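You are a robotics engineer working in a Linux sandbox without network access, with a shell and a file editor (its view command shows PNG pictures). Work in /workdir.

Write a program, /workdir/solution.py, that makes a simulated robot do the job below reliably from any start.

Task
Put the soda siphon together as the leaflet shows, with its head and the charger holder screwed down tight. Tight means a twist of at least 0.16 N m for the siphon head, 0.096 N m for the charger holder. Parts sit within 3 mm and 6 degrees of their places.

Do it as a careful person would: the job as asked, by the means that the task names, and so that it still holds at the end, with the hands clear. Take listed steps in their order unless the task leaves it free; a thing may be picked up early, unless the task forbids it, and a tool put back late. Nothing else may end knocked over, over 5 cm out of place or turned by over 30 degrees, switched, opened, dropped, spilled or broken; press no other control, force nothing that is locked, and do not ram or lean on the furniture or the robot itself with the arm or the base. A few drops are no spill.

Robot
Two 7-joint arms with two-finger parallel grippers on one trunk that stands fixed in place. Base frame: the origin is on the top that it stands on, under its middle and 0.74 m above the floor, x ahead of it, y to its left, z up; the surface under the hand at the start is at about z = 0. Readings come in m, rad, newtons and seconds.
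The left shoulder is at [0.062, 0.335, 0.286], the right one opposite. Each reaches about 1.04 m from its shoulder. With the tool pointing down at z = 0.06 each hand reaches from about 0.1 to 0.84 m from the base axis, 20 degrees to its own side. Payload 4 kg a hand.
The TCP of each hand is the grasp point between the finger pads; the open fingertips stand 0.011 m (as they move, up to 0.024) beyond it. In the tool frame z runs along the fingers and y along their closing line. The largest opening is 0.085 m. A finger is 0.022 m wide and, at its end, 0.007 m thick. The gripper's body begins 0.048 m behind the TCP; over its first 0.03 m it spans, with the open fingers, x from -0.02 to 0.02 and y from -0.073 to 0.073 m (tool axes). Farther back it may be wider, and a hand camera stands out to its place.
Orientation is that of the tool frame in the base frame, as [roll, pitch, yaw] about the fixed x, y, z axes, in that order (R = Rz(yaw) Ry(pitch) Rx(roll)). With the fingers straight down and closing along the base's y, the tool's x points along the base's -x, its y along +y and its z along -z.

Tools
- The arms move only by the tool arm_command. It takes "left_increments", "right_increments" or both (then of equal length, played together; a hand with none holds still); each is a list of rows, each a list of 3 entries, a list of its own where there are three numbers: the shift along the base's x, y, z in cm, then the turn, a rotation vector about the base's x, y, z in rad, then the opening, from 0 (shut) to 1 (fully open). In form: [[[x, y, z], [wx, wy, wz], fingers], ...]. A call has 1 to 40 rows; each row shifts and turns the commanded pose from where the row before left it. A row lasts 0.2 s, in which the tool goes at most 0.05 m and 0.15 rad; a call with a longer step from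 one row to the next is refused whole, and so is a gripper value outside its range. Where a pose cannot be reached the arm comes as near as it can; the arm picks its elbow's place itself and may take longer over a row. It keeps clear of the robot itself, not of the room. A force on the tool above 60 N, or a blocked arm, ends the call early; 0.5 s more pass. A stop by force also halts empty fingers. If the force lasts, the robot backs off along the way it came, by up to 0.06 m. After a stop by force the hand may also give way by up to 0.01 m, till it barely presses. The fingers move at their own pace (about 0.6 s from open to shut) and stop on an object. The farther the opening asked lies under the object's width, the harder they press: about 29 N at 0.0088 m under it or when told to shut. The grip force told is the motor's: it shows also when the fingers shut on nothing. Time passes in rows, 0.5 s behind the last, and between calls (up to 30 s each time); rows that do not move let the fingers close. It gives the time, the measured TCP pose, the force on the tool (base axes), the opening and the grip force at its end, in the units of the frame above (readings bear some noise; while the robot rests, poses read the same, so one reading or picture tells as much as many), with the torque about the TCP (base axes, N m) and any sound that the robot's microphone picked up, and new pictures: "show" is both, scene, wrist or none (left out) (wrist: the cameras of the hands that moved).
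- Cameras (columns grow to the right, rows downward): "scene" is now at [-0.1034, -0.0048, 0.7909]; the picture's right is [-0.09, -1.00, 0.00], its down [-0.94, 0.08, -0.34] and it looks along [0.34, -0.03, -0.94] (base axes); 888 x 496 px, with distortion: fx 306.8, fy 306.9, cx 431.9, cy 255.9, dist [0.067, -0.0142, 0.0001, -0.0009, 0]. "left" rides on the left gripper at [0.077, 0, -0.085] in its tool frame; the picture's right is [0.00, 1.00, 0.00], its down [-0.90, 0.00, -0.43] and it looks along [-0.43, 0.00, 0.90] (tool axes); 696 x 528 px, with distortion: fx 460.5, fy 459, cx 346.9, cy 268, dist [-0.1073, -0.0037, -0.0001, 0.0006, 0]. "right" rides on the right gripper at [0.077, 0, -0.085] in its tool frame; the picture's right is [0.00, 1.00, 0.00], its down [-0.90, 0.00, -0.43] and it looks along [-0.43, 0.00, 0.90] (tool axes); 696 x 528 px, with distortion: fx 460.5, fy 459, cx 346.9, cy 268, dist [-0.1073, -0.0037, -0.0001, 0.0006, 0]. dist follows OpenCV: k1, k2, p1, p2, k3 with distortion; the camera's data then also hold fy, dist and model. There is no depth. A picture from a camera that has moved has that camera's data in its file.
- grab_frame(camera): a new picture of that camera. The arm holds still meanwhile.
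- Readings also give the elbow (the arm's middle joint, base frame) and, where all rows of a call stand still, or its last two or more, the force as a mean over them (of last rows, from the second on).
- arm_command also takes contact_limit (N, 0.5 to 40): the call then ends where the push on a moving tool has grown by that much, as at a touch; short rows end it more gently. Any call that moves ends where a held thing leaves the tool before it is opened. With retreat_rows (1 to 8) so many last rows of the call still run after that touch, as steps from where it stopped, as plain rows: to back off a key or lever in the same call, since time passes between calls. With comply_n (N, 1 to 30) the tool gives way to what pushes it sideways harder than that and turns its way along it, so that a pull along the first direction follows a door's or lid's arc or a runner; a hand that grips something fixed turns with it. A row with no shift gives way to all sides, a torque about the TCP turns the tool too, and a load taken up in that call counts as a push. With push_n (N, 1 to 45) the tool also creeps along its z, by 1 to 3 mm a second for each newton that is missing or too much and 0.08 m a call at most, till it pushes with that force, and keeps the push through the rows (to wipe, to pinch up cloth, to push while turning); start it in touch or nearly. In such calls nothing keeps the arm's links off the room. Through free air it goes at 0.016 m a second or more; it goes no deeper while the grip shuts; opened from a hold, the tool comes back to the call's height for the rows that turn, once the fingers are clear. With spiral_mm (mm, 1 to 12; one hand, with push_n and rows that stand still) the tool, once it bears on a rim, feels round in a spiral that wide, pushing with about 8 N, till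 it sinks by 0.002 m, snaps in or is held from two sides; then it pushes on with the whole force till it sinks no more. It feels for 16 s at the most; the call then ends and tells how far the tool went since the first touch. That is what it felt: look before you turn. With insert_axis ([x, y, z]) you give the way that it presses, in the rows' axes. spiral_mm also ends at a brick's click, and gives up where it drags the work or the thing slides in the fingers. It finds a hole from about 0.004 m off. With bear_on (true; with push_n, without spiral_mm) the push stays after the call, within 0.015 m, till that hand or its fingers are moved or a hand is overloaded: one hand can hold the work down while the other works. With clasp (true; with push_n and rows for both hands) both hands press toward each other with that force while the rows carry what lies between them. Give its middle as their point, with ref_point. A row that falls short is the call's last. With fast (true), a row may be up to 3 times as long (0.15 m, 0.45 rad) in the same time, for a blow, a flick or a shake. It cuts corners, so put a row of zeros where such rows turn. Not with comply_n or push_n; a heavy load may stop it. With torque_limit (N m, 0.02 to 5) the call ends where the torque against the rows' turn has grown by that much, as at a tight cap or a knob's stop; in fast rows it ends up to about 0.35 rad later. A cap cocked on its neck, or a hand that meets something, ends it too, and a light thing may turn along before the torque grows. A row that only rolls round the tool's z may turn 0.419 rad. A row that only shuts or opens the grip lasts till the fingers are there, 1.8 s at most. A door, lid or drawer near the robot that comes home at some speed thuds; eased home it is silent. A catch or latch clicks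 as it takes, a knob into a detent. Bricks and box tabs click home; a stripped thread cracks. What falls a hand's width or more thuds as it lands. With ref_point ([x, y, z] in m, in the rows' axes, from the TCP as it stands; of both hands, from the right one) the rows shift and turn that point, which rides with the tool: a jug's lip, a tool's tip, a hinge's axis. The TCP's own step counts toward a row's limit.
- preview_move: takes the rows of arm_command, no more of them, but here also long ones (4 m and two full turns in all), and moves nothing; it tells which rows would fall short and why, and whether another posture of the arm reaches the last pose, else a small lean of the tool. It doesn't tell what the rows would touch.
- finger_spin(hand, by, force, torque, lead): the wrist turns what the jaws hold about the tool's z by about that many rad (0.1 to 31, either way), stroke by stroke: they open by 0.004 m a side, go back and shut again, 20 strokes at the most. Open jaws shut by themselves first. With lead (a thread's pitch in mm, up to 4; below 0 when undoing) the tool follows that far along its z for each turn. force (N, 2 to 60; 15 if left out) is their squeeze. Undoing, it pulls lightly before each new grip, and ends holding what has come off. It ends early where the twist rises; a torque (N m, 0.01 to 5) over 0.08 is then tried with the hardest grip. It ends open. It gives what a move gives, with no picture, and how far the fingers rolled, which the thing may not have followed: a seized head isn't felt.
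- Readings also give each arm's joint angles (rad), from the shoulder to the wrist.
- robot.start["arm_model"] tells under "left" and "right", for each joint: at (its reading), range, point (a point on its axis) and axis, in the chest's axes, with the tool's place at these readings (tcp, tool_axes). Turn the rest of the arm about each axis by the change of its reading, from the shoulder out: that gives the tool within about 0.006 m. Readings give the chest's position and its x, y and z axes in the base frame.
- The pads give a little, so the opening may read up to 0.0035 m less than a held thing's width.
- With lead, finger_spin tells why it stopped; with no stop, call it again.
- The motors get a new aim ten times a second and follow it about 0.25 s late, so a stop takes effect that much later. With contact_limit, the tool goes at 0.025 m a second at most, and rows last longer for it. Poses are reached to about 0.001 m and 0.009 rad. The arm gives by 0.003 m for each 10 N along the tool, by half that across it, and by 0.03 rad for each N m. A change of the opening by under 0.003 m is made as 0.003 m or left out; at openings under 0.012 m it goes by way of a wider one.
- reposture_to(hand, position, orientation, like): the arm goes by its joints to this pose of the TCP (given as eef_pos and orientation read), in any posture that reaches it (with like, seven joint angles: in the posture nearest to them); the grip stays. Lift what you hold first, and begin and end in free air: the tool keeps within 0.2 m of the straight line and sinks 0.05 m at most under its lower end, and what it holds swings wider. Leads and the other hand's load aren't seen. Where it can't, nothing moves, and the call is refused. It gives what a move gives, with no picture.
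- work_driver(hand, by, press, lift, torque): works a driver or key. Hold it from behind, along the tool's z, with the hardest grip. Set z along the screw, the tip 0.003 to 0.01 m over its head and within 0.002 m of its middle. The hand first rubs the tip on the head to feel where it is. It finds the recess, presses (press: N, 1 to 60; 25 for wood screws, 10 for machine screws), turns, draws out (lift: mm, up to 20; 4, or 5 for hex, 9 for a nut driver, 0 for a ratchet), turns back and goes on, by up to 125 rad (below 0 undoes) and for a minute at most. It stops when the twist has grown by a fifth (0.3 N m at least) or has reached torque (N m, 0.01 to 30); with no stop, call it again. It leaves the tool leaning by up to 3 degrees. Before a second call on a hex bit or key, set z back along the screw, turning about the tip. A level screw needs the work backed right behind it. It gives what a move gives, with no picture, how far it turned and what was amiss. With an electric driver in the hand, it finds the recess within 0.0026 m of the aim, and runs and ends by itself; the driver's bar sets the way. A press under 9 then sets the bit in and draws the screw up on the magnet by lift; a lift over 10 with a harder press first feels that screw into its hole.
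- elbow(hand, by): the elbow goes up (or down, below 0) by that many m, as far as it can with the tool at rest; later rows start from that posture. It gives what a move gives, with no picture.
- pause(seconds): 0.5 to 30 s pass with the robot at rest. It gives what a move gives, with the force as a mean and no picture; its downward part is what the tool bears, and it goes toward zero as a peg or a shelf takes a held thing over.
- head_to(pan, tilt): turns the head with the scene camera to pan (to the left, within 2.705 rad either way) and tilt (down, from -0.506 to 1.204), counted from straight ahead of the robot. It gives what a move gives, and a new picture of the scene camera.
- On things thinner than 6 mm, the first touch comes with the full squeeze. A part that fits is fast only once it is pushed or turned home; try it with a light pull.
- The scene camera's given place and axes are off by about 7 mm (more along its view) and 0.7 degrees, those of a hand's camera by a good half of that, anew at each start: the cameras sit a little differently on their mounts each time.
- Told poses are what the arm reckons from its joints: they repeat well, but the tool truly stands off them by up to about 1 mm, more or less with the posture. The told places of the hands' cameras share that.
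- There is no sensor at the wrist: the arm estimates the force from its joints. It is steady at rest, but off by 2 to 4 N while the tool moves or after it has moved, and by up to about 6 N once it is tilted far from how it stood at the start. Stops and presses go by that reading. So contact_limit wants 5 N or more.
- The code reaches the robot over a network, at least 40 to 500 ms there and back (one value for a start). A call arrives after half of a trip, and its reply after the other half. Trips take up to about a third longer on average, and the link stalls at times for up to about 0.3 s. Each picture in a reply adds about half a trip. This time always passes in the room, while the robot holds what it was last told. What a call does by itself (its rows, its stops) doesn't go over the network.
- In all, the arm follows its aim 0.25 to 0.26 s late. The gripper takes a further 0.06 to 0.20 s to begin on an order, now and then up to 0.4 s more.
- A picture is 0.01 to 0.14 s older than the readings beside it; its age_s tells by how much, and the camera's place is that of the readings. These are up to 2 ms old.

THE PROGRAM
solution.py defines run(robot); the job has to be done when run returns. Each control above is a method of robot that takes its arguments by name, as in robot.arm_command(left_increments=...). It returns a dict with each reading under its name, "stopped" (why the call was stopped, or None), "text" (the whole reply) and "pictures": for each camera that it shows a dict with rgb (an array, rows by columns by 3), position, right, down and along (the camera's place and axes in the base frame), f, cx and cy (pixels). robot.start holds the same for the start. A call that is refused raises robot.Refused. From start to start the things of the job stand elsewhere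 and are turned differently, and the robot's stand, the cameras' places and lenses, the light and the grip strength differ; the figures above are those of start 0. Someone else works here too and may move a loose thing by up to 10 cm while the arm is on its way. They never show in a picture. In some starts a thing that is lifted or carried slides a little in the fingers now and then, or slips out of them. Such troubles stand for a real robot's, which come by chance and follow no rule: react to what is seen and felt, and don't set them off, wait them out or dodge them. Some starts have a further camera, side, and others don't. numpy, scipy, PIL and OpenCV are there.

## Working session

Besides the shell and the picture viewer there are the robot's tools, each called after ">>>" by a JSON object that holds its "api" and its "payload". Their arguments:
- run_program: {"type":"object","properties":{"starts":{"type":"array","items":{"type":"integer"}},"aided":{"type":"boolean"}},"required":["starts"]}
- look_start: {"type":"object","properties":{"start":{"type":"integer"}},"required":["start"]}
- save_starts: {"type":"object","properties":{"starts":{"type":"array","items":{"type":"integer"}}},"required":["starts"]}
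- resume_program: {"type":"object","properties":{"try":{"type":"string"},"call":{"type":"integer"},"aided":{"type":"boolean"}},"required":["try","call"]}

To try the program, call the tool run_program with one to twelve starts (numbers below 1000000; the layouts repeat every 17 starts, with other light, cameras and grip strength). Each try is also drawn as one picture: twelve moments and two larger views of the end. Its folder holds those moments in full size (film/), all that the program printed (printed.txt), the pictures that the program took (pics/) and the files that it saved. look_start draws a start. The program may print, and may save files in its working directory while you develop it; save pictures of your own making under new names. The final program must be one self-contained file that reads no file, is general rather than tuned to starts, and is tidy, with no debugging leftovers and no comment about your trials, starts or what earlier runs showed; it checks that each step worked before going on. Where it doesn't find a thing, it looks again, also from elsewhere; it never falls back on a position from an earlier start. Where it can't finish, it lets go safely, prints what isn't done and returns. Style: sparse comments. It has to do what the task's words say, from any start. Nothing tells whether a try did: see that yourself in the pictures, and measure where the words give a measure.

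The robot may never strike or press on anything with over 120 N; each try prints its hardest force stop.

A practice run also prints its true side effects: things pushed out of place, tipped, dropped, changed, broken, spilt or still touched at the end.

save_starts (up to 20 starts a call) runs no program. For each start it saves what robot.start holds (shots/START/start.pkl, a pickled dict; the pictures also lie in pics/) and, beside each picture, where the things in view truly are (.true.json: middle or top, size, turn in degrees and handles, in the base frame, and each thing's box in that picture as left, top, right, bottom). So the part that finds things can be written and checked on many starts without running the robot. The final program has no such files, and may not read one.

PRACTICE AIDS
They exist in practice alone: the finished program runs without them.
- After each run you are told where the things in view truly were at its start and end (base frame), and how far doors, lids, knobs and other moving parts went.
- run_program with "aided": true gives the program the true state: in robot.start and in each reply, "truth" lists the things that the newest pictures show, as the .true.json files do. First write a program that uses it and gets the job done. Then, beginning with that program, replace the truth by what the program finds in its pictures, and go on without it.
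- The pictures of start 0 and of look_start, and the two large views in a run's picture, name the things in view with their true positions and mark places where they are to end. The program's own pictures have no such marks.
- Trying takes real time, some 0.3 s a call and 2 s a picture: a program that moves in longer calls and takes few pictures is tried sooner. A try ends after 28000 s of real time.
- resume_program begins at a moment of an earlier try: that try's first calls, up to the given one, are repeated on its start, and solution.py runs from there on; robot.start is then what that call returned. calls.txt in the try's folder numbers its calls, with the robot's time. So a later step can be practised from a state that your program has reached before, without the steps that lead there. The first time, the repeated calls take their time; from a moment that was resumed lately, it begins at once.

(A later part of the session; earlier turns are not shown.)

```bash
cd /workdir && cat src/30_shapes.py src/40_motion.py
```

```text
# ---------------------------------------------------------------- shapes

ORIGIN = Pose(np.zeros(3), np.eye(3))


def box_distance(over):
    return np.linalg.norm(np.maximum(over, 0), axis=-1) + np.minimum(over.max(axis=-1), 0)


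class Lathe:
    """A body of revolution. The profile runs up its outside in rows of radius, height (mm) and colour."""

    def __init__(self, profile, rims=True):
        self.rims = rims
        self.corner = np.array([row[:2] for row in profile], float) / 1000
        self.colour = [row[2] for row in profile]
        self.step = np.roll(self.corner, -1, axis=0) - self.corner
        self.normal = unit(self.step[:, ::-1] * [1, -1])
        self.solid = (self.corner[:, 0] > 0) | (self.step[:, 0] != 0)
        self.outer = np.flatnonzero(self.step[:, 1] > 0)
        self.middle = np.array([0, 0, (self.corner[:, 1].min() + self.corner[:, 1].max()) / 2])
        self.bound = np.linalg.norm(self.corner - self.middle[1:], axis=1).max()

    def distance(self, points):
        r, z = np.hypot(points[:, 0], points[:, 1])[:, None], points[:, 2:]
        low, step = self.corner[self.outer], self.step[self.outer]
        radius = np.maximum(low[:, 0], low[:, 0] + step[:, 0])
        over = np.stack([r - radius, np.abs(z - low[:, 1] - step[:, 1] / 2) - step[:, 1] / 2], axis=-1)
        return box_distance(over).min(axis=1)

    def hides(self, eye, points):
        ray = eye - points
        corner, step = self.corner[self.solid], self.step[self.solid]
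        rise = np.where(np.abs(step[:, 1]) < 2e-5, 2e-5, step[:, 1])
        slope = step[:, 0] / rise
        r0 = corner[:, 0] + slope * (points[:, 2:] - corner[:, 1])
        r1 = slope * ray[:, 2:]
        a = (ray[:, :2] ** 2).sum(axis=1)[:, None] - r1 ** 2
        b = (points[:, :2] * ray[:, :2]).sum(axis=1)[:, None] - r0 * r1
        root = b ** 2 - a * ((points[:, :2] ** 2).sum(axis=1)[:, None] - r0 ** 2)
        t = (-b + np.sqrt(np.abs(root)) * np.array([-1, 1])[:, None, None]) / np.where(a == 0, 1e-15, a)
        share = (points[:, 2:] + t * ray[:, 2:] - corner[:, 1]) / rise
        beyond = 0.0012 / np.linalg.norm(ray, axis=1)[:, None]
        return ((root > 0) & (t > beyond) & (t < 1) & (share >= 0) & (share <= 1)).any(axis=(0, 2))

    def outline(self, eye, spacing):
        points, tangents = [np.empty((0, 3))], [np.empty((0, 3))]
        far, bearing = np.hypot(eye[0], eye[1]) + 1e-9, np.arctan2(eye[1], eye[0])
        for i, (r, z) in enumerate(self.corner):
            before, after = self.normal[i - 1], self.normal[i]
            if r > 0 and self.rims:
                angle = np.linspace(0, 2 * np.pi, max(8, int(2 * np.pi * r / spacing)), endpoint=False)
                view = np.stack([far * np.cos(angle - bearing) - r, np.full(len(angle), eye[2] - z)], axis=1)
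                seen = np.stack([view @ before > 0, view @ after > 0])
                sharp = before @ after < 0.75 or self.colour[i] != self.colour[i - 1]
                angle = angle[seen.any(axis=0) if sharp else seen[0] != seen[1]]
                points.append(np.stack([r * np.cos(angle), r * np.sin(angle), np.full(len(angle), z)], axis=1))
                tangents.append(np.stack([-np.sin(angle), np.cos(angle), 0 * angle], axis=1))
            cosine = (r - after[1] * (eye[2] - z) / after[0]) / far if after[0] > 0.05 else 2
            if abs(cosine) < 1:
                n = max(1, round(np.linalg.norm(self.step[i]) / spacing))
                for angle in bearing + np.arccos(cosine) * np.array([-1, 1]):
                    plane = np.array([heading(angle), UP])
                    points.append((self.corner[i] + np.outer((np.arange(n) + 0.5) / n, self.step[i])) @ plane)
                    tangents.append(np.tile(unit(self.step[i] @ plane), (n, 1)))
        return np.vstack(points), np.vstack(tangents)

    def surface(self, spacing):
        points, normals, colours = [], [], []
        for i in np.flatnonzero(self.solid):
            n = max(1, round(np.linalg.norm(self.step[i]) / spacing))
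            for r, z in self.corner[i] + np.outer((np.arange(n) + 0.5) / n, self.step[i]):
                for angle in np.linspace(0, 2 * np.pi, max(4, int(2 * np.pi * r / spacing)), endpoint=False):
                    points.append(r * heading(angle) + z * UP)
                    normals.append(self.normal[i, 0] * heading(angle) + self.normal[i, 1] * UP)
                    colours.append(self.colour[i])
        return np.array(points), np.array(normals), np.array(colours)


class Block:
    def __init__(self, low, high):
        low, high = np.array(low, float), np.array(high, float)
        self.middle, self.half = (low + high) / 2, np.abs(high - low) / 2
        self.bound = np.linalg.norm(self.half)

    def distance(self, points):
        return box_distance(np.abs(points - self.middle) - self.half)

    def hides(self, eye, points):
        ray = eye - points + 1e-12
        t = (self.middle - points + self.half * np.array([-1, 1])[:, None, None]) / ray
        enter, leave = t.min(axis=0).max(axis=1), t.max(axis=0).min(axis=1)
        return (enter < leave) & (enter < 1) & (leave * np.linalg.norm(ray, axis=1) > 0.0012)


class Shape:
    """Lathes and blocks, each with its pose."""

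    def __init__(self, *pieces):
        self.pieces = [piece if isinstance(piece, tuple) else (piece, ORIGIN) for piece in pieces]

    def at(self, pose):
        return Shape(*[(piece, pose @ place) for piece, place in self.pieces])

    def __add__(self, other):
        return Shape(*self.pieces, *other.pieces)

    def distance(self, points, limit=0.15):
        flat = points.reshape(-1, 3)
        best = np.full(len(flat), limit)
        for piece, place in self.pieces:
            near = ((flat - place.map(piece.middle)) ** 2).sum(axis=1) < (piece.bound + limit) ** 2
            if near.any():
                best[near] = np.minimum(best[near], piece.distance(place.unmap(flat[near])))
        return best.reshape(points.shape[:-1])

    def hides(self, eye, points):
        hidden = np.zeros(len(points), bool)
        ray = unit(points - eye)
        for piece, place in self.pieces:
            to = place.map(piece.middle) - eye
            near = ~hidden & (to @ to - (ray @ to) ** 2 < piece.bound ** 2)
            if near.any():
                hidden[near] = piece.hides(place.unmap(eye), place.unmap(points[near]))
        return hidden

    def outline(self, eye, spacing):
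        """Points on the edges and silhouettes that can be seen from the eye, and their directions."""
        found = [(piece.outline(place.unmap(eye), spacing), place) for piece, place in self.pieces]
        points = np.vstack([place.map(p) for (p, _), place in found])
        tangents = np.vstack([t @ place.R.T for (_, t), place in found])
        seen = ~self.hides(eye, points) & (np.abs((unit(points - eye) * tangents).sum(axis=1)) < 0.95)
        return points[seen], tangents[seen]

    def surface(self, spacing):
        found = [(piece.surface(spacing), place) for piece, place in self.pieces]
        return (np.vstack([place.map(s[0]) for s, place in found]), np.vstack([s[1] @ place.R.T for s, place in found]),
                np.concatenate([s[2] for s, _ in found]))


def rod(a, b, radius, colour='dark'):
    """A cylinder between two points; all in mm."""
    a, b = np.array(a, float), np.array(b, float)
    length = np.linalg.norm(b - a)
    profile = [(0, 0, colour), (radius, 0, colour), (radius, length, colour), (0, length, colour)]
    return Lathe(profile, rims=False), Pose(a / 1000, frame_about(b - a))


def bent_rod(radius, colour, *corners):
    return [rod((a[0], 0, a[1]), (b[0], 0, b[1]), radius, colour) for a, b in zip(corners, corners[1:])]


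def painted(colour, *corners):
    return [(r, z, colour) for r, z in corners]


class Kind:
    """A kind of part: its shape, and its grips as (height, width) in mm."""

    def __init__(self, name, profile, grips, extras=()):
        self.name = name
        self.body = Lathe(profile)
        self.shape = Shape(self.body, *extras)
        self.round = not extras
        self.grips = np.array(grips) / 1000
        self.radius, self.height = self.body.corner.max(axis=0)
        self.skin = self.shape.surface(0.004)
        self.hull = self.shape.surface(0.009)[0]
        rims = [r * heading(a) + z * UP for r, z in self.body.corner for a in np.arange(24) * np.pi / 12]
        self.hull = np.vstack([self.hull[self.shape.distance(self.hull) > -0.002], rims])


BOTTLE = Kind('bottle', painted('dark', (0, 0), (38, 0), (38, 4), (36, 6)) + painted('red', (30, 6), (30, 120), (27, 127))
              + painted('steel', (19, 131), (19, 162), (15.5, 162), (15.5, 10), (0, 10)), [(150, 38), (90, 60)])
COLLAR = Kind('collar', painted('brass', (20.5, 0), (27, 0), (27, 11), (20.5, 11)), [(5.5, 54)])
SLEEVE = Kind('sleeve', painted('white', (6, 0), (14.5, 0), (14.5, 44), (18.5, 44), (18.5, 50), (6, 50)), [(47, 37)])
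TUBE = Kind('tube', painted('blue', (0, 0), (5, 0), (5, 155), (9, 155), (9, 164), (0, 164)), [(159.5, 18)])
SEAL = Kind('seal', painted('orange', (9.75, 0), (18, 0), (18, 10), (9.75, 10)), [(5, 36)])
HEAD = Kind('head', painted('steel', (20, 0), (26, 0), (26, 50), (22, 54)) + painted('brass', (13, 54), (13, 78), (10, 78), (10, 54), (0, 54))
            + painted('steel', (0, 45), (20, 45)), [(68, 26)],
            [rod((26, 0, 44), (45, 0, 44), 5, 'steel'), rod((45, 0, 44), (57, 0, 20), 5, 'steel'),
             rod((-26, 0, 48), (-42, 0, 48), 4), rod((-42, 0, 48), (-57, 0, 15), 4)])
CHARGER = Kind('charger', painted('brass', (0, 0), (4.5, 0), (4.5, 10), (9, 17), (9, 58), (6, 63.5), (0, 65)), [(48, 18)])
HOLDER = Kind('holder', painted('dark', (13.5, 0), (18, 0), (18, 56), (13, 62), (0, 62), (0, 58), (13.5, 58)), [(42, 36)])
KINDS = (BOTTLE, COLLAR, SLEEVE, TUBE, SEAL, HEAD, CHARGER, HOLDER)

SPAN = 0.085
MOUNT = Pose([0.07685, 0, -0.08455], np.array([[0, 1, 0], [-0.9025, 0, -0.4307], [-0.4307, 0, 0.9025]]).T)


def fingertip(opening):
    """How far the fingertips stand beyond the TCP."""
    return np.sqrt(0.0571 ** 2 - (opening / 2 - 0.005) ** 2) - 0.0325


def hand_balls(opening):
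    """The hand as balls (x, y, z, radius) in the tool frame."""
    y, tip = opening / 2, fingertip(opening)
    finger = [(x, y + out, tip - back, 0) for x in (-0.011, 0, 0.011) for out in (0, 0.007) for back in (0, 0.01, 0.022)]
    finger += [(0, y + 0.007, tip - 0.025, 0.009), (0, y + 0.011, tip - 0.044, 0.013), (0, 0.036 + y / 2, -0.048, 0.016),
               (0, 0.054, -0.072, 0.02), (0, 0.022, -0.066, 0.021), (0.066, 0.028, -0.163, 0.025)]
    body = [(0, 0, -0.068, 0.021), (0, 0, -0.105, 0.04), (0, 0, -0.14, 0.042), (0, 0, -0.18, 0.043),
            (0.083, 0, -0.098, 0.023), (0.055, 0, -0.112, 0.014), (0.066, 0, -0.163, 0.025), (-0.043, 0, -0.1, 0.024)]
    finger = np.array(finger)
    return np.vstack([finger, finger * [1, -1, 1, 1], body])


TABLE = Block((-2, -2, -0.2), (2, 2, 0))
POST = Shape(rod((0, 0, 0), (0, 0, 55), 53), rod((0, 0, 100), (-175, 0, 790), 20),
             Block((-0.09, -0.034, 0.085), (0.08, 0.03, 0.104)), Block((-0.04, -0.035, 0), (0.04, 0.035, 0.09)),
             Block((-0.19, -0.05, 0.75), (-0.08, 0.05, 0.85)))
BOARD = Block((-0.16, -0.4, 0), (0.16, 0.4, 0.009))
BOARD_TOP = 0.009
# Walls, window sill and leaflet, in the frame of the work board.
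SURROUNDS = Shape(Block((0.36, -2, 0), (1, 2, 2)), Block((-2, 0.595, 0), (2, 1, 2)),
                  Block((0.3, -2, 0.25), (1, 2, 2)), Block((0.165, -0.63, 0), (0.4, -0.04, 0.275)))


# ---------------------------------------------------------------- motion

class Setback(Exception):
    """A step did not work; it can be tried again after a new look."""


def link_balls(points):
    """Balls along the links of many postures: upper arm first, then forearm and wrist."""
    runs = [(1, 3, 8, 0.055), (3, 5, 6, 0.05), (5, 6, 3, 0.048)]
    centres = [points[:, a] + (points[:, b] - points[:, a]) * i / n for a, b, n, _ in runs for i in range(n)]
    radii = np.concatenate([np.full(n, r) for _, _, n, r in runs])
    radii[[0, 8, 14]] = 0.07, 0.068, 0.058
    return np.stack(centres, axis=1), radii


class Body:
    """Moves the two arms clear of the things in the room."""
    PARK = np.array([0, 0.1, 0, 1.1, 0, 1.9, 2.0])

    def __init__(self, robot):
        self.robot = robot
        self.reading = dict(robot.start)
        self.arm = {hand: Arm(robot.start, hand) for hand in HANDS}
        self.aim = {hand: self.pose(hand) for hand in HANDS}
        self.asked = {hand: SPAN for hand in HANDS}
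        self.load = {hand: np.empty((0, 3)) for hand in HANDS}
        bases = [rod(np.r_[arm.point[0, :2], 0] * 1000, np.r_[arm.point[0, :2], 0.25] * 1000, 50) for arm in self.arm.values()]
        self.frame = POST + Shape(*bases)

    def pose(self, hand):
        return Pose(self.reading[hand + '_eef_pos'], Rotation.from_euler('xyz', self.reading[hand + '_orientation']).as_matrix())

    def joints(self, hand):
        return np.array(self.reading[hand + '_joint angles'])

    def opening(self, hand):
        return self.reading[hand + '_opening']

    def force(self, hand):
        return np.array(self.reading[hand + '_contact_force'])

    def call(self, name, **arguments):
        reply = getattr(self.robot, name)(**arguments)
        self.reading.update(reply)
        return reply

    def balls(self, hand, opening=None):
        load = self.load[hand]
        return np.vstack([hand_balls(self.opening(hand) if opening is None else opening), np.c_[load, np.zeros(len(load))]])

    def standing(self, hand):
        """The balls that an arm now fills."""
        centres, radii = link_balls(self.arm[hand].forward(self.joints(hand)[None])[0])
        balls = hand_balls(self.opening(hand))
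        return np.vstack([np.c_[centres[0], radii], np.c_[self.pose(hand).map(balls[:, :3]), balls[:, 3]]])

    def gaps(self, hand, postures, room, balls=None, alone=False):
        """For each posture the least clearance of the links, and of the hand's balls if given."""
        points, _, p, R = self.arm[hand].forward(postures)
        centres, radii = link_balls(points)
        upper, upper_radii = centres[:, :7], radii[:7]
        if balls is not None:
            centres = np.concatenate([centres, balls[:, :3] @ R.transpose(0, 2, 1) + p[:, None]], axis=1)
            radii = np.r_[radii, balls[:, 3]]
        gap = (room.distance(centres[:, 3:]) - radii[3:]).min(axis=1)
        ends, end_radii = centres[:, 14:, None], radii[14:, None]
        gap = np.minimum(gap, (np.linalg.norm(ends - upper[:, None], axis=-1) - end_radii - upper_radii).min(axis=(1, 2)))
        other = self.standing(OTHER[hand])
        other = other[:1] if alone else other[other[:, 3] > 0]
        apart = np.linalg.norm(centres[:, :, None] - other[:, :3], axis=-1) - radii[:, None] - other[:, 3]
        return np.minimum(gap, apart.min(axis=(1, 2)))

    def strain(self, hand, postures):
        """How awkward each posture is, counting the way there."""
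        arm = self.arm[hand]
        elbow = arm.forward(postures)[0][:, 3, 2]
        way = np.abs(postures - self.joints(hand))
        tight = np.maximum(0.45 - arm.slack(postures), 0)
        return 0.1 * way.sum(axis=1) + 0.25 * way[:, :3].max(axis=1) + 4 * (0.7 - elbow) + 8 * tight ** 2 + 0.5 * (postures[:, 5] < 0)

    def follow(self, hand, poses, room, start=None, alone=False, margin=0.012):
        """The easiest posture at the first pose from which the arm can go through them all, and its strain."""
        arm = self.arm[hand]
        first = arm.postures(poses[0]) if start is None else start[None]
        q, cost = first, np.zeros(len(first))
        for pose in poses:
            if not len(q):
                return None, np.inf
            q, reached = arm.settle(q, pose)
            gap = self.gaps(hand, q, room, alone=alone)
            keep = reached & (arm.slack(q) > 0.07) & (gap > margin)
            cost = np.maximum(cost, self.strain(hand, q) + 20 * np.maximum(0.05 - gap, 0))
            first, q, cost = first[keep], q[keep], cost[keep]
        return (first[cost.argmin()], cost.min()) if len(q) else (None, np.inf)

    def line(self, hand, goal, opening=None, step=0.035, rest=0, **options):
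        """Moves the tool straight to the goal. Returns why it stopped early, if it did."""
        if opening is not None:
            self.asked[hand] = float(np.clip(opening, 0, SPAN))
        shift, spin = goal.p - self.aim[hand].p, rotvec(goal.R @ self.aim[hand].R.T)
        n = int(np.clip(np.ceil(max(np.linalg.norm(shift) / step, np.linalg.norm(spin) / 0.12)), 1, 40 - rest))
        grip = self.asked[hand] / SPAN
        rows = [[list(100 * shift / n), list(spin / n), grip]] * n + [[[0, 0, 0], [0, 0, 0], grip]] * rest
        stopped = self.call('arm_command', **{hand + '_increments': rows}, **options)['stopped']
        short = np.linalg.norm(self.pose(hand).p - goal.p) > 0.008 and np.linalg.norm(self.force(hand)) < 10
        self.aim[hand] = self.pose(hand) if stopped or short else goal
        return stopped or ('fell short' if short else None)

    def grip(self, hand, opening):
        self.line(hand, self.aim[hand], opening)
        return self.opening(hand)

    def passable(self, hand, a, b, room, balls, margin):
        n = int(np.abs(b - a).max() / 0.05) + 2
        way = a + np.linspace(0, 1, n)[:, None] * (b - a)
        gap = self.gaps(hand, way, room, balls)
        p = self.arm[hand].forward(way)[2]
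        away = np.minimum(np.linalg.norm(p - p[0], axis=1) * 0.2 + gap[0], np.linalg.norm(p - p[-1], axis=1) * 0.2 + gap[-1])
        return bool((gap > np.minimum(margin, away - 0.003)).all())

    def route(self, hand, goal, room):
        """Postures to pass on the way to the goal, by the shortest clear way through a few raised ones."""
        arm, start, balls = self.arm[hand], self.joints(hand), self.balls(hand)
        if self.passable(hand, start, goal, room, balls, 0.03):
            return [goal]
        nodes = [start, goal]
        for q in (start, goal, (start + goal) / 2):
            pose = arm.pose(q)
            for shift in (0.08 * UP, 0.2 * UP, -0.07 * pose.axis, [0.1, 0, 0.1], [0.15, -0.5 * pose.p[1], 0.4 - pose.p[2]]):
                raised, reached = arm.settle(q[None], pose.shifted(shift), steps=6)
                if reached[0] and arm.slack(raised[0]) > 0.05:
                    nodes.append(raised[0])
            nodes += [np.r_[self.PARK[:6], q[6]], np.r_[self.PARK[:4], q[4:]], np.r_[q[0], 0.1, q[2], 1.1, q[4:]]]
        nodes = np.array(nodes)
        nodes = np.vstack([nodes[:2], nodes[2:][self.gaps(hand, nodes[2:], room, balls) > 0.02]])
        length = np.abs(nodes[:, None] - nodes).max(axis=2) + 0.3
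        for margin in (0.03, 0.012):
            ways, done = [(0.0, [0])], set()
            while ways:
                ways.sort(key=lambda way: way[0] + length[way[1][-1], 1] * (way[1][-1] != 1))
                cost, way = ways.pop(0)
                if way[-1] in done or (len(way) > 1 and not self.passable(hand, nodes[way[-2]], nodes[way[-1]], room, balls, margin)):
                    continue
                if way[-1] == 1:
                    return list(nodes[way[1:]])
                done.add(way[-1])
                ways += [(cost + length[way[-1], i], way + [i]) for i in range(len(nodes)) if i not in done]
        raise Setback(f'no clear way for the {hand} arm')

    def swing_to(self, hand, q, depth=0):
        """Goes by the joints, in stages that keep the tool near a straight line."""
        arm, start = self.arm[hand], self.joints(hand)
        share = np.linspace(0, 1, 9)[:, None]
        p = arm.forward(start + share * (q - start))[2]
        bent = np.linalg.norm(p - p[0] - share * (p[-1] - p[0]), axis=1).max() > 0.15
        if not bent and p[:, 2].min() > min(p[0, 2], p[-1, 2]) - 0.035:
            goal = arm.pose(q)
            try:
                reply = self.call('reposture_to', hand=hand, position=list(goal.p), like=list(q),
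                                  orientation=list(Rotation.from_matrix(goal.R).as_euler('xyz')))
                self.aim[hand] = self.pose(hand) if reply['stopped'] else goal
                if reply['stopped']:
                    raise Setback(reply['stopped'])
                return
            except self.robot.Refused:
                pass
        if depth == 3:
            raise Setback(f'the {hand} arm finds no way')
        self.swing_to(hand, (start + q) / 2, depth + 1)
        self.swing_to(hand, q, depth + 1)

    def travel(self, hand, q, room):
        if np.abs(q - self.joints(hand)).max() > 0.01:
            for via in self.route(hand, q, room):
                self.swing_to(hand, via)

    def park(self, hand, room):
        self.travel(hand, np.r_[self.PARK[:6], self.joints(hand)[6]], room)
```

```bash
cd /workdir && cat src/50_fit.py && cat dev/vis.py dev/t_cal.py
```

```text
# ---------------------------------------------------------------- fitting shapes to pictures

def sample(image, uv):
    flat = np.ascontiguousarray(uv.reshape(-1, uv.shape[-2], 2), np.float32)
    values = cv2.remap(image, flat, None, cv2.INTER_LINEAR, borderMode=cv2.BORDER_REPLICATE)
    return values.reshape(uv.shape[:-1] + image.shape[2:])


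def told_eye(picture):
    axes = np.column_stack([picture['right'], picture['down'], picture['along']])
    return Pose(picture['position'], Rotation.from_matrix(axes).as_matrix())


class Shot:
    """A picture, where it was taken from, and what of the robot blocks the view."""

    def __init__(self, picture, eye, screen=Shape(), tool=None):
        self.eye, self.screen, self.tool = eye, screen, tool
        self.focal = np.array([picture['f'], picture.get('fy', picture['f'])])
        self.centre = np.array([picture['cx'], picture['cy']])
        self.dist = np.array(picture.get('dist', np.zeros(5)), float)
        self.rgb = cv2.GaussianBlur(picture['rgb'].astype(np.float32), (0, 0), 0.7)
        self.size = np.array(self.rgb.shape[1::-1])
        self.tones = self.rgb @ np.array([[0.3, 0.5, 0.2], [1.2, -1.2, 0], [-0.5, -0.5, 1]], np.float32).T
        self.cache = {}

    def within(self, frame):
        """The same picture with its geometry in another frame."""
        other = copy.copy(self)
        other.eye, other.screen = frame.inv() @ self.eye, self.screen.at(frame.inv())
        return other

    def project(self, points):
        local = self.eye.unmap(points)
        xy = local[..., :2] / np.maximum(local[..., 2:], 0.005)
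        r2 = (xy ** 2).sum(axis=-1, keepdims=True)
        k1, k2, p1, p2, k3 = self.dist
        skewed = 2 * xy * (xy @ np.array([p2, p1]))[..., None] + r2 * [p2, p1]
        bent = np.minimum(r2, 2.0 if k1 < 0 else 4.0)
        return (xy * (1 + bent * (k1 + bent * (k2 + bent * k3))) + skewed * (r2 < 4)) * self.focal + self.centre

    def rays(self, uv):
        matrix = np.array([[self.focal[0], 0, self.centre[0]], [0, self.focal[1], self.centre[1]], [0, 0, 1]])
        xy = cv2.undistortPoints(np.asarray(uv, float).reshape(-1, 1, 2), matrix, self.dist)[:, 0]
        return unit(np.c_[xy, np.ones(len(xy))] @ self.eye.R.T)

    def on_level(self, uv, z):
        rays = self.rays(uv)
        return self.eye.p + rays * ((z - self.eye.p[2]) / np.minimum(rays[:, 2:], -0.05))

    def pixel_size(self, point):
        return np.linalg.norm(point - self.eye.p) / self.focal[0]

    def shows(self, points, others=Shape(), border=4):
        uv = self.project(points)
        seen = ((uv > border) & (uv < self.size - 1 - border)).all(axis=1) & (self.eye.unmap(points)[:, 2] > 0.02)
        seen[seen] = ~(self.screen + others).hides(self.eye.p, points[seen])
        return seen

    def outline(self, shape, middle, others=Shape(), pixels=4):
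        """Visible outline points of a shape, their pixels and normals, and the share of the outline in view."""
        points, tangents = shape.outline(self.eye.p, pixels * self.pixel_size(middle))
        seen = self.shows(points, others)
        points, tangents = points[seen], tangents[seen]
        uv = self.project(points)
        normals = unit(self.project(points + 1e-4 * tangents) - uv)[:, ::-1] * [1, -1]
        return points, uv, normals, seen.mean() if len(seen) else 0.0

    def edges(self, uv, normals, reach):
        """For each point the offset of the likeliest edge along its normal, and that edge's strength from 0 to 1."""
        steps = np.arange(-np.ceil(2 * reach) - 2, np.ceil(2 * reach) + 2.1, 0.5)
        line = uv[:, None] + steps[:, None] * normals[:, None]
        side = (normals[:, ::-1] * [1, -1])[:, None]
        tones = sum(sample(self.tones, line + k * side) for k in (-1.2, 0, 1.2)) / 3
        slope = np.linalg.norm(tones[:, 2:] - tones[:, :-2], axis=-1)
        before, at, after = slope[:, :-2], slope[:, 1:-1], slope[:, 2:]
        strength = at ** 2 / (at ** 2 + (3 + 0.04 * tones[:, 2:-2, 0]) ** 2) * ((at > before) & (at >= after))
        offset = steps[2:-2] + 0.25 * (before - after) / np.minimum(before - 2 * at + after, -1e-6) * (strength > 0)
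        best = (strength * np.exp(-0.5 * (offset / reach) ** 2)).argmax(axis=1)
        return offset[np.arange(len(uv)), best], strength[np.arange(len(uv)), best]


class Fit:
    """A pose, how well the pictures bear it out (0 to 1), and the share of the outline that was in view."""

    def __init__(self, pose, support=0.0, seen=0.0):
        self.pose, self.support, self.seen = pose, support, seen


def nudged(pose, pivot, twist):
    return pose.turned(turn(twist[3:6]), pivot).shifted(twist[:3])


def fit(shapes, pose, middle, shots, prior=None, others=Shape(), reaches=(5, 3, 2, 1.2, 1.2), play=0.0003):
    """Moves a shape (or one shape per shot) till its outline lies on edges. Each camera may be off by `play`."""
    shapes = shapes if isinstance(shapes, list) else [shapes] * len(shots)
    slip, support, seen = np.zeros((len(shots), 2)), 0.0, 0.0
    for reach in reaches:
        pivot = pose.map(middle)
        rows, misses, weights, seen = [], [], [], 0.0
        for i, (shot, shape) in enumerate(zip(shots, shapes)):
            points, uv, normals, share = shot.outline(shape.at(pose), pivot, others)
            if len(points) < 6:
                continue
            seen = max(seen, share)
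            offset, strength = shot.edges(uv + slip[i], normals, reach)
            pull = np.stack([((shot.project(points + 1e-5 * axis) - uv) * normals).sum(axis=1) / 1e-5 for axis in np.eye(3)], axis=1)
            row = np.zeros((len(points), 6 + slip.size))
            row[:, :3], row[:, 3:6], row[:, 6 + 2 * i:8 + 2 * i] = pull, np.cross(points - pivot, pull), normals
            rows.append(row)
            misses.append(offset)
            weights.append(np.c_[strength, np.full(len(points), min(1, 60 / len(points)))])
        if not rows:
            return Fit(pose)
        A, miss, (strength, thinning) = np.vstack(rows), np.concatenate(misses), np.vstack(weights).T
        firm = np.repeat([shot.pixel_size(pivot) / (play if len(shots) > 1 else 1e-6) for shot in shots], 2)
        B, b = np.diag(np.r_[np.full(3, 100.0), np.full(3, 4.0), firm]), np.r_[np.zeros(6), -firm * slip.ravel()]
        if prior is not None:
            now = prior(pose)
            change = np.stack([(prior(nudged(pose, pivot, 1e-5 * axis)) - now) / 1e-5 for axis in np.eye(6)], axis=1)
            B, b = np.vstack([B, np.c_[change, np.zeros((len(now), slip.size))]]), np.r_[b, -now]
        step = np.zeros(A.shape[1])
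        for scale in (1.0, 0.6, 0.4, 0.4):
            weight = 4 * strength * thinning / (1 + ((miss - A @ step) / (scale * reach)) ** 2) ** 2
            step = np.linalg.solve(A.T @ (weight[:, None] * A) + B.T @ B, A.T @ (weight * miss) + B.T @ b)
        pose, slip = nudged(pose, pivot, step), slip + step[6:].reshape(-1, 2)
        support = float(np.mean(strength * np.exp(-0.5 * (miss - A @ step) ** 2)))
    return Fit(pose, support, seen)


class Wire:
    """Straight edges that hide nothing."""
    middle, bound = np.zeros(3), 0.0

    def __init__(self, ends):
        self.ends = np.array(ends, float)

    def outline(self, eye, spacing):
        counts = np.maximum(2, (np.linalg.norm(self.ends[:, 1] - self.ends[:, 0], axis=1) / spacing).astype(int))
        points = [np.linspace(a, b, n) for (a, b), n in zip(self.ends, counts)]
        return np.vstack(points), np.repeat(unit(self.ends[:, 1] - self.ends[:, 0]), counts, axis=0)


# Edges of a finger pad in mm: along the tool's x, outward from the pad's face, and from the fingertip.
PAD_EDGES = np.array([
    [(-7, 0, 0), (7, 0, 0)],
    [(-11, 0, -5), (-11, 0, -24)],
    [(10, 1.8, -0.6), (10, 6.3, -0.6)],
    [(11, 7.5, -4), (11, 7.5, -35)],
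    [(11, 1.3, -4), (11, 1.3, -35)],
    [(7, 14, -10), (7, 14, -28)],
]) / 1000


def pad_wire(opening):
    edges = PAD_EDGES if opening > 0.02 else PAD_EDGES[[2, 3, 5]]
    edges = edges + [0, opening / 2, fingertip(opening)]
    return Shape(Wire(np.vstack([edges, edges * [1, -1, 1]])))


def finger_screen(opening):
    """What the fingers hide from the hand's camera, in the tool frame."""
    y, tip = opening / 2, fingertip(opening)
    boxes = [((-0.0118, y - 0.0006, tip - 0.04), (0.0118, y + 0.008, tip + 0.001)),
             ((-0.008, y, tip - 0.04), (0.008, y + 0.0155, tip - 0.005)),
             ((-0.015, y + 0.001, -0.07), (0.015, y + 0.022, tip - 0.036)),
             ((-0.012, y + 0.01, -0.08), (0.012, y + 0.04, tip - 0.043)),
             ((-0.012, y + 0.02, -0.08), (0.012, y + 0.07, tip - 0.055))]
    return Shape(*[Block(np.array(low) * flip, np.array(high) * flip) for low, high in boxes for flip in ([1, 1, 1], [1, -1, 1])])


def calibrate(pictures, openings):
    """The camera's true place on the hand, from the finger pads that it sees."""
    shots, wires = [Shot(picture, MOUNT) for picture in pictures], [pad_wire(opening) for opening in openings]
    grid = np.stack(np.meshgrid(np.arange(-40, 41, 1.5), np.arange(-40, 41, 1.5)), axis=-1).reshape(-1, 2)
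    trials = []
    for depth in np.arange(-0.008, 0.0081, 0.002):
        pose = Pose(depth * unit(-MOUNT.p), np.eye(3))
        score = sum(edge_match(shot, *shot.outline(wire.at(pose), pose.p, pixels=6)[1:3], grid) for shot, wire in zip(shots, wires))
        shift = grid[score.argmax()] / shots[0].focal * MOUNT.unmap(pose.p)[2]
        trials.append((score.max(), pose.shifted(MOUNT.R[:, :2] @ shift)))
    trials.sort(key=lambda trial: -trial[0])
    fits = [fit(wires, pose, np.zeros(3), shots, lambda p: rotvec(p.R) / 0.004, reaches=(3, 2, 2, 1.2, 1.2, 1.2), play=0.00003)
            for _, pose in trials[:3]]
    best = max(fits, key=lambda found: found.support)
    return best.pose.inv() @ MOUNT, best.support


def edge_match(shot, uv, normals, shifts):
    """How well an outline lies on edges of its own direction, for each shift of it in the picture."""
    if 'grain' not in shot.cache:
        dx, dy = (cv2.Sobel(shot.tones, cv2.CV_32F, *order) / 8 for order in ((1, 0), (0, 1)))
        xx, xy, yy = (dx * dx).sum(axis=2), (dx * dy).sum(axis=2), (dy * dy).sum(axis=2)
        grain = np.dstack([xx - yy, 2 * xy]) / (xx + yy + (3 + 0.04 * shot.tones[..., 0]) ** 2)[..., None]
        shot.cache['grain'] = cv2.GaussianBlur(grain, (0, 0), 0.8)
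    grain = sample(shot.cache['grain'], uv + shifts[:, None])
    match = grain[..., 0] * (normals[:, 0] ** 2 - normals[:, 1] ** 2) + grain[..., 1] * 2 * normals[:, 0] * normals[:, 1]
    return np.maximum(match, 0).mean(axis=1)
from sol import *
import pickle, glob, os, time
np.set_printoptions(precision=2,suppress=True,linewidth=170)
def L(f): return pickle.load(open(f,'rb'))
NAMES={'siphon bottle':'bottle','neck collar':'collar','level sleeve':'sleeve','riser tube':'tube','rubber seal':'seal','siphon head':'head','soda charger':'charger','charger holder':'holder'}
def overlay(shot,shapes,middle,half=None,zoom=4,others=Shape(),size=400,gamma=0.75):
    c=shot.project(middle); half=half or 50
    z=size/(2*half); M=np.array([[z,0,size/2-z*c[0]],[0,z,size/2-z*c[1]]])
    im=cv2.warpAffine((255*(np.clip(shot.rgb,0,255)/255)**gamma).astype(np.uint8),M,(size,size),flags=cv2.INTER_CUBIC)
    for sh,col in zip(shapes,[(255,0,255),(0,255,255),(255,255,0)]*5):
        uv=shot.outline(sh,middle,others,pixels=max(1.5,7/z))[1]
        for u in uv@M[:,:2].T+M[:,2]: cv2.circle(im,(int(round(u[0]*16)),int(round(u[1]*16))),14,col,-1,cv2.LINE_AA,4)
    return im
def tile(ims,cols,f='/workdir/pics/a.png'):
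    ims=list(ims)
    while len(ims)%cols: ims.append(ims[0]*0)
    cv2.imwrite(f,np.vstack([np.hstack(ims[i:i+cols]) for i in range(0,len(ims),cols)])[...,::-1])
def label(im,t): cv2.putText(im,t,(4,14),0,0.45,(255,255,0),1,cv2.LINE_AA); return im
KIND={k.name:k for k in KINDS}
def mounts(): return {k:Pose(*v) for k,v in L('/workdir/dev/mounts.pkl').items()}
def mkshot(p,M):
    h=p['hand']; tool=told_eye(p)@MOUNT.inv()
    return Shot(p,tool@M,finger_screen(p['read'][h+'_opening']).at(tool),tool)
def shots_of(s,pat,M):
    out=[]
    for f in sorted(glob.glob(f'/workdir/data/{s}/{pat}.pkl')):
        p=L(f); sh=mkshot(p,M[s,p['hand']]); sh.hand=p['hand']; sh.file=f; out.append(sh)
    return out
def truth(s): return {NAMES.get(n,n):t for n,t in L(f'/workdir/data/{s}/scene.pkl')['truth'].items()}
def saveposes(P): pickle.dump({k:(v.p,v.R) for k,v in P.items()},open('/workdir/dev/poses.pkl','wb'))
def loadposes(): return {k:Pose(*v) for k,v in L('/workdir/dev/poses.pkl').items()}
from vis import *
M={}; ims=[]
for s in range(17):
    for h in HANDS:
        P=[L(f'../data/{s}/finger_{h}{w}.pkl') for w in (85,40,0)]; W=[p['read'][h+'_opening'] for p in P]
        m,sup=calibrate(P,W); M[s,h]=m
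        print(s,h[0],(m.p-MOUNT.p)*1000,np.degrees(rotvec(m.R@MOUNT.R.T)),round(sup,2))
        if s in (0,7) and h=='left':
            for p,w in zip(P,W): ims.append(overlay(Shot(p,m),[pad_wire(w)],np.array([0,-w/2-0.005,0.003]),70,size=500))
tile(ims,3); pickle.dump({k:(v.p,v.R) for k,v in M.items()},open('mounts.pkl','wb'))
D=np.array([np.r_[(m.p-MOUNT.p)*1000,np.degrees(rotvec(m.R@MOUNT.R.T))] for m in M.values()]); print(D.mean(0),D.std(0))
```

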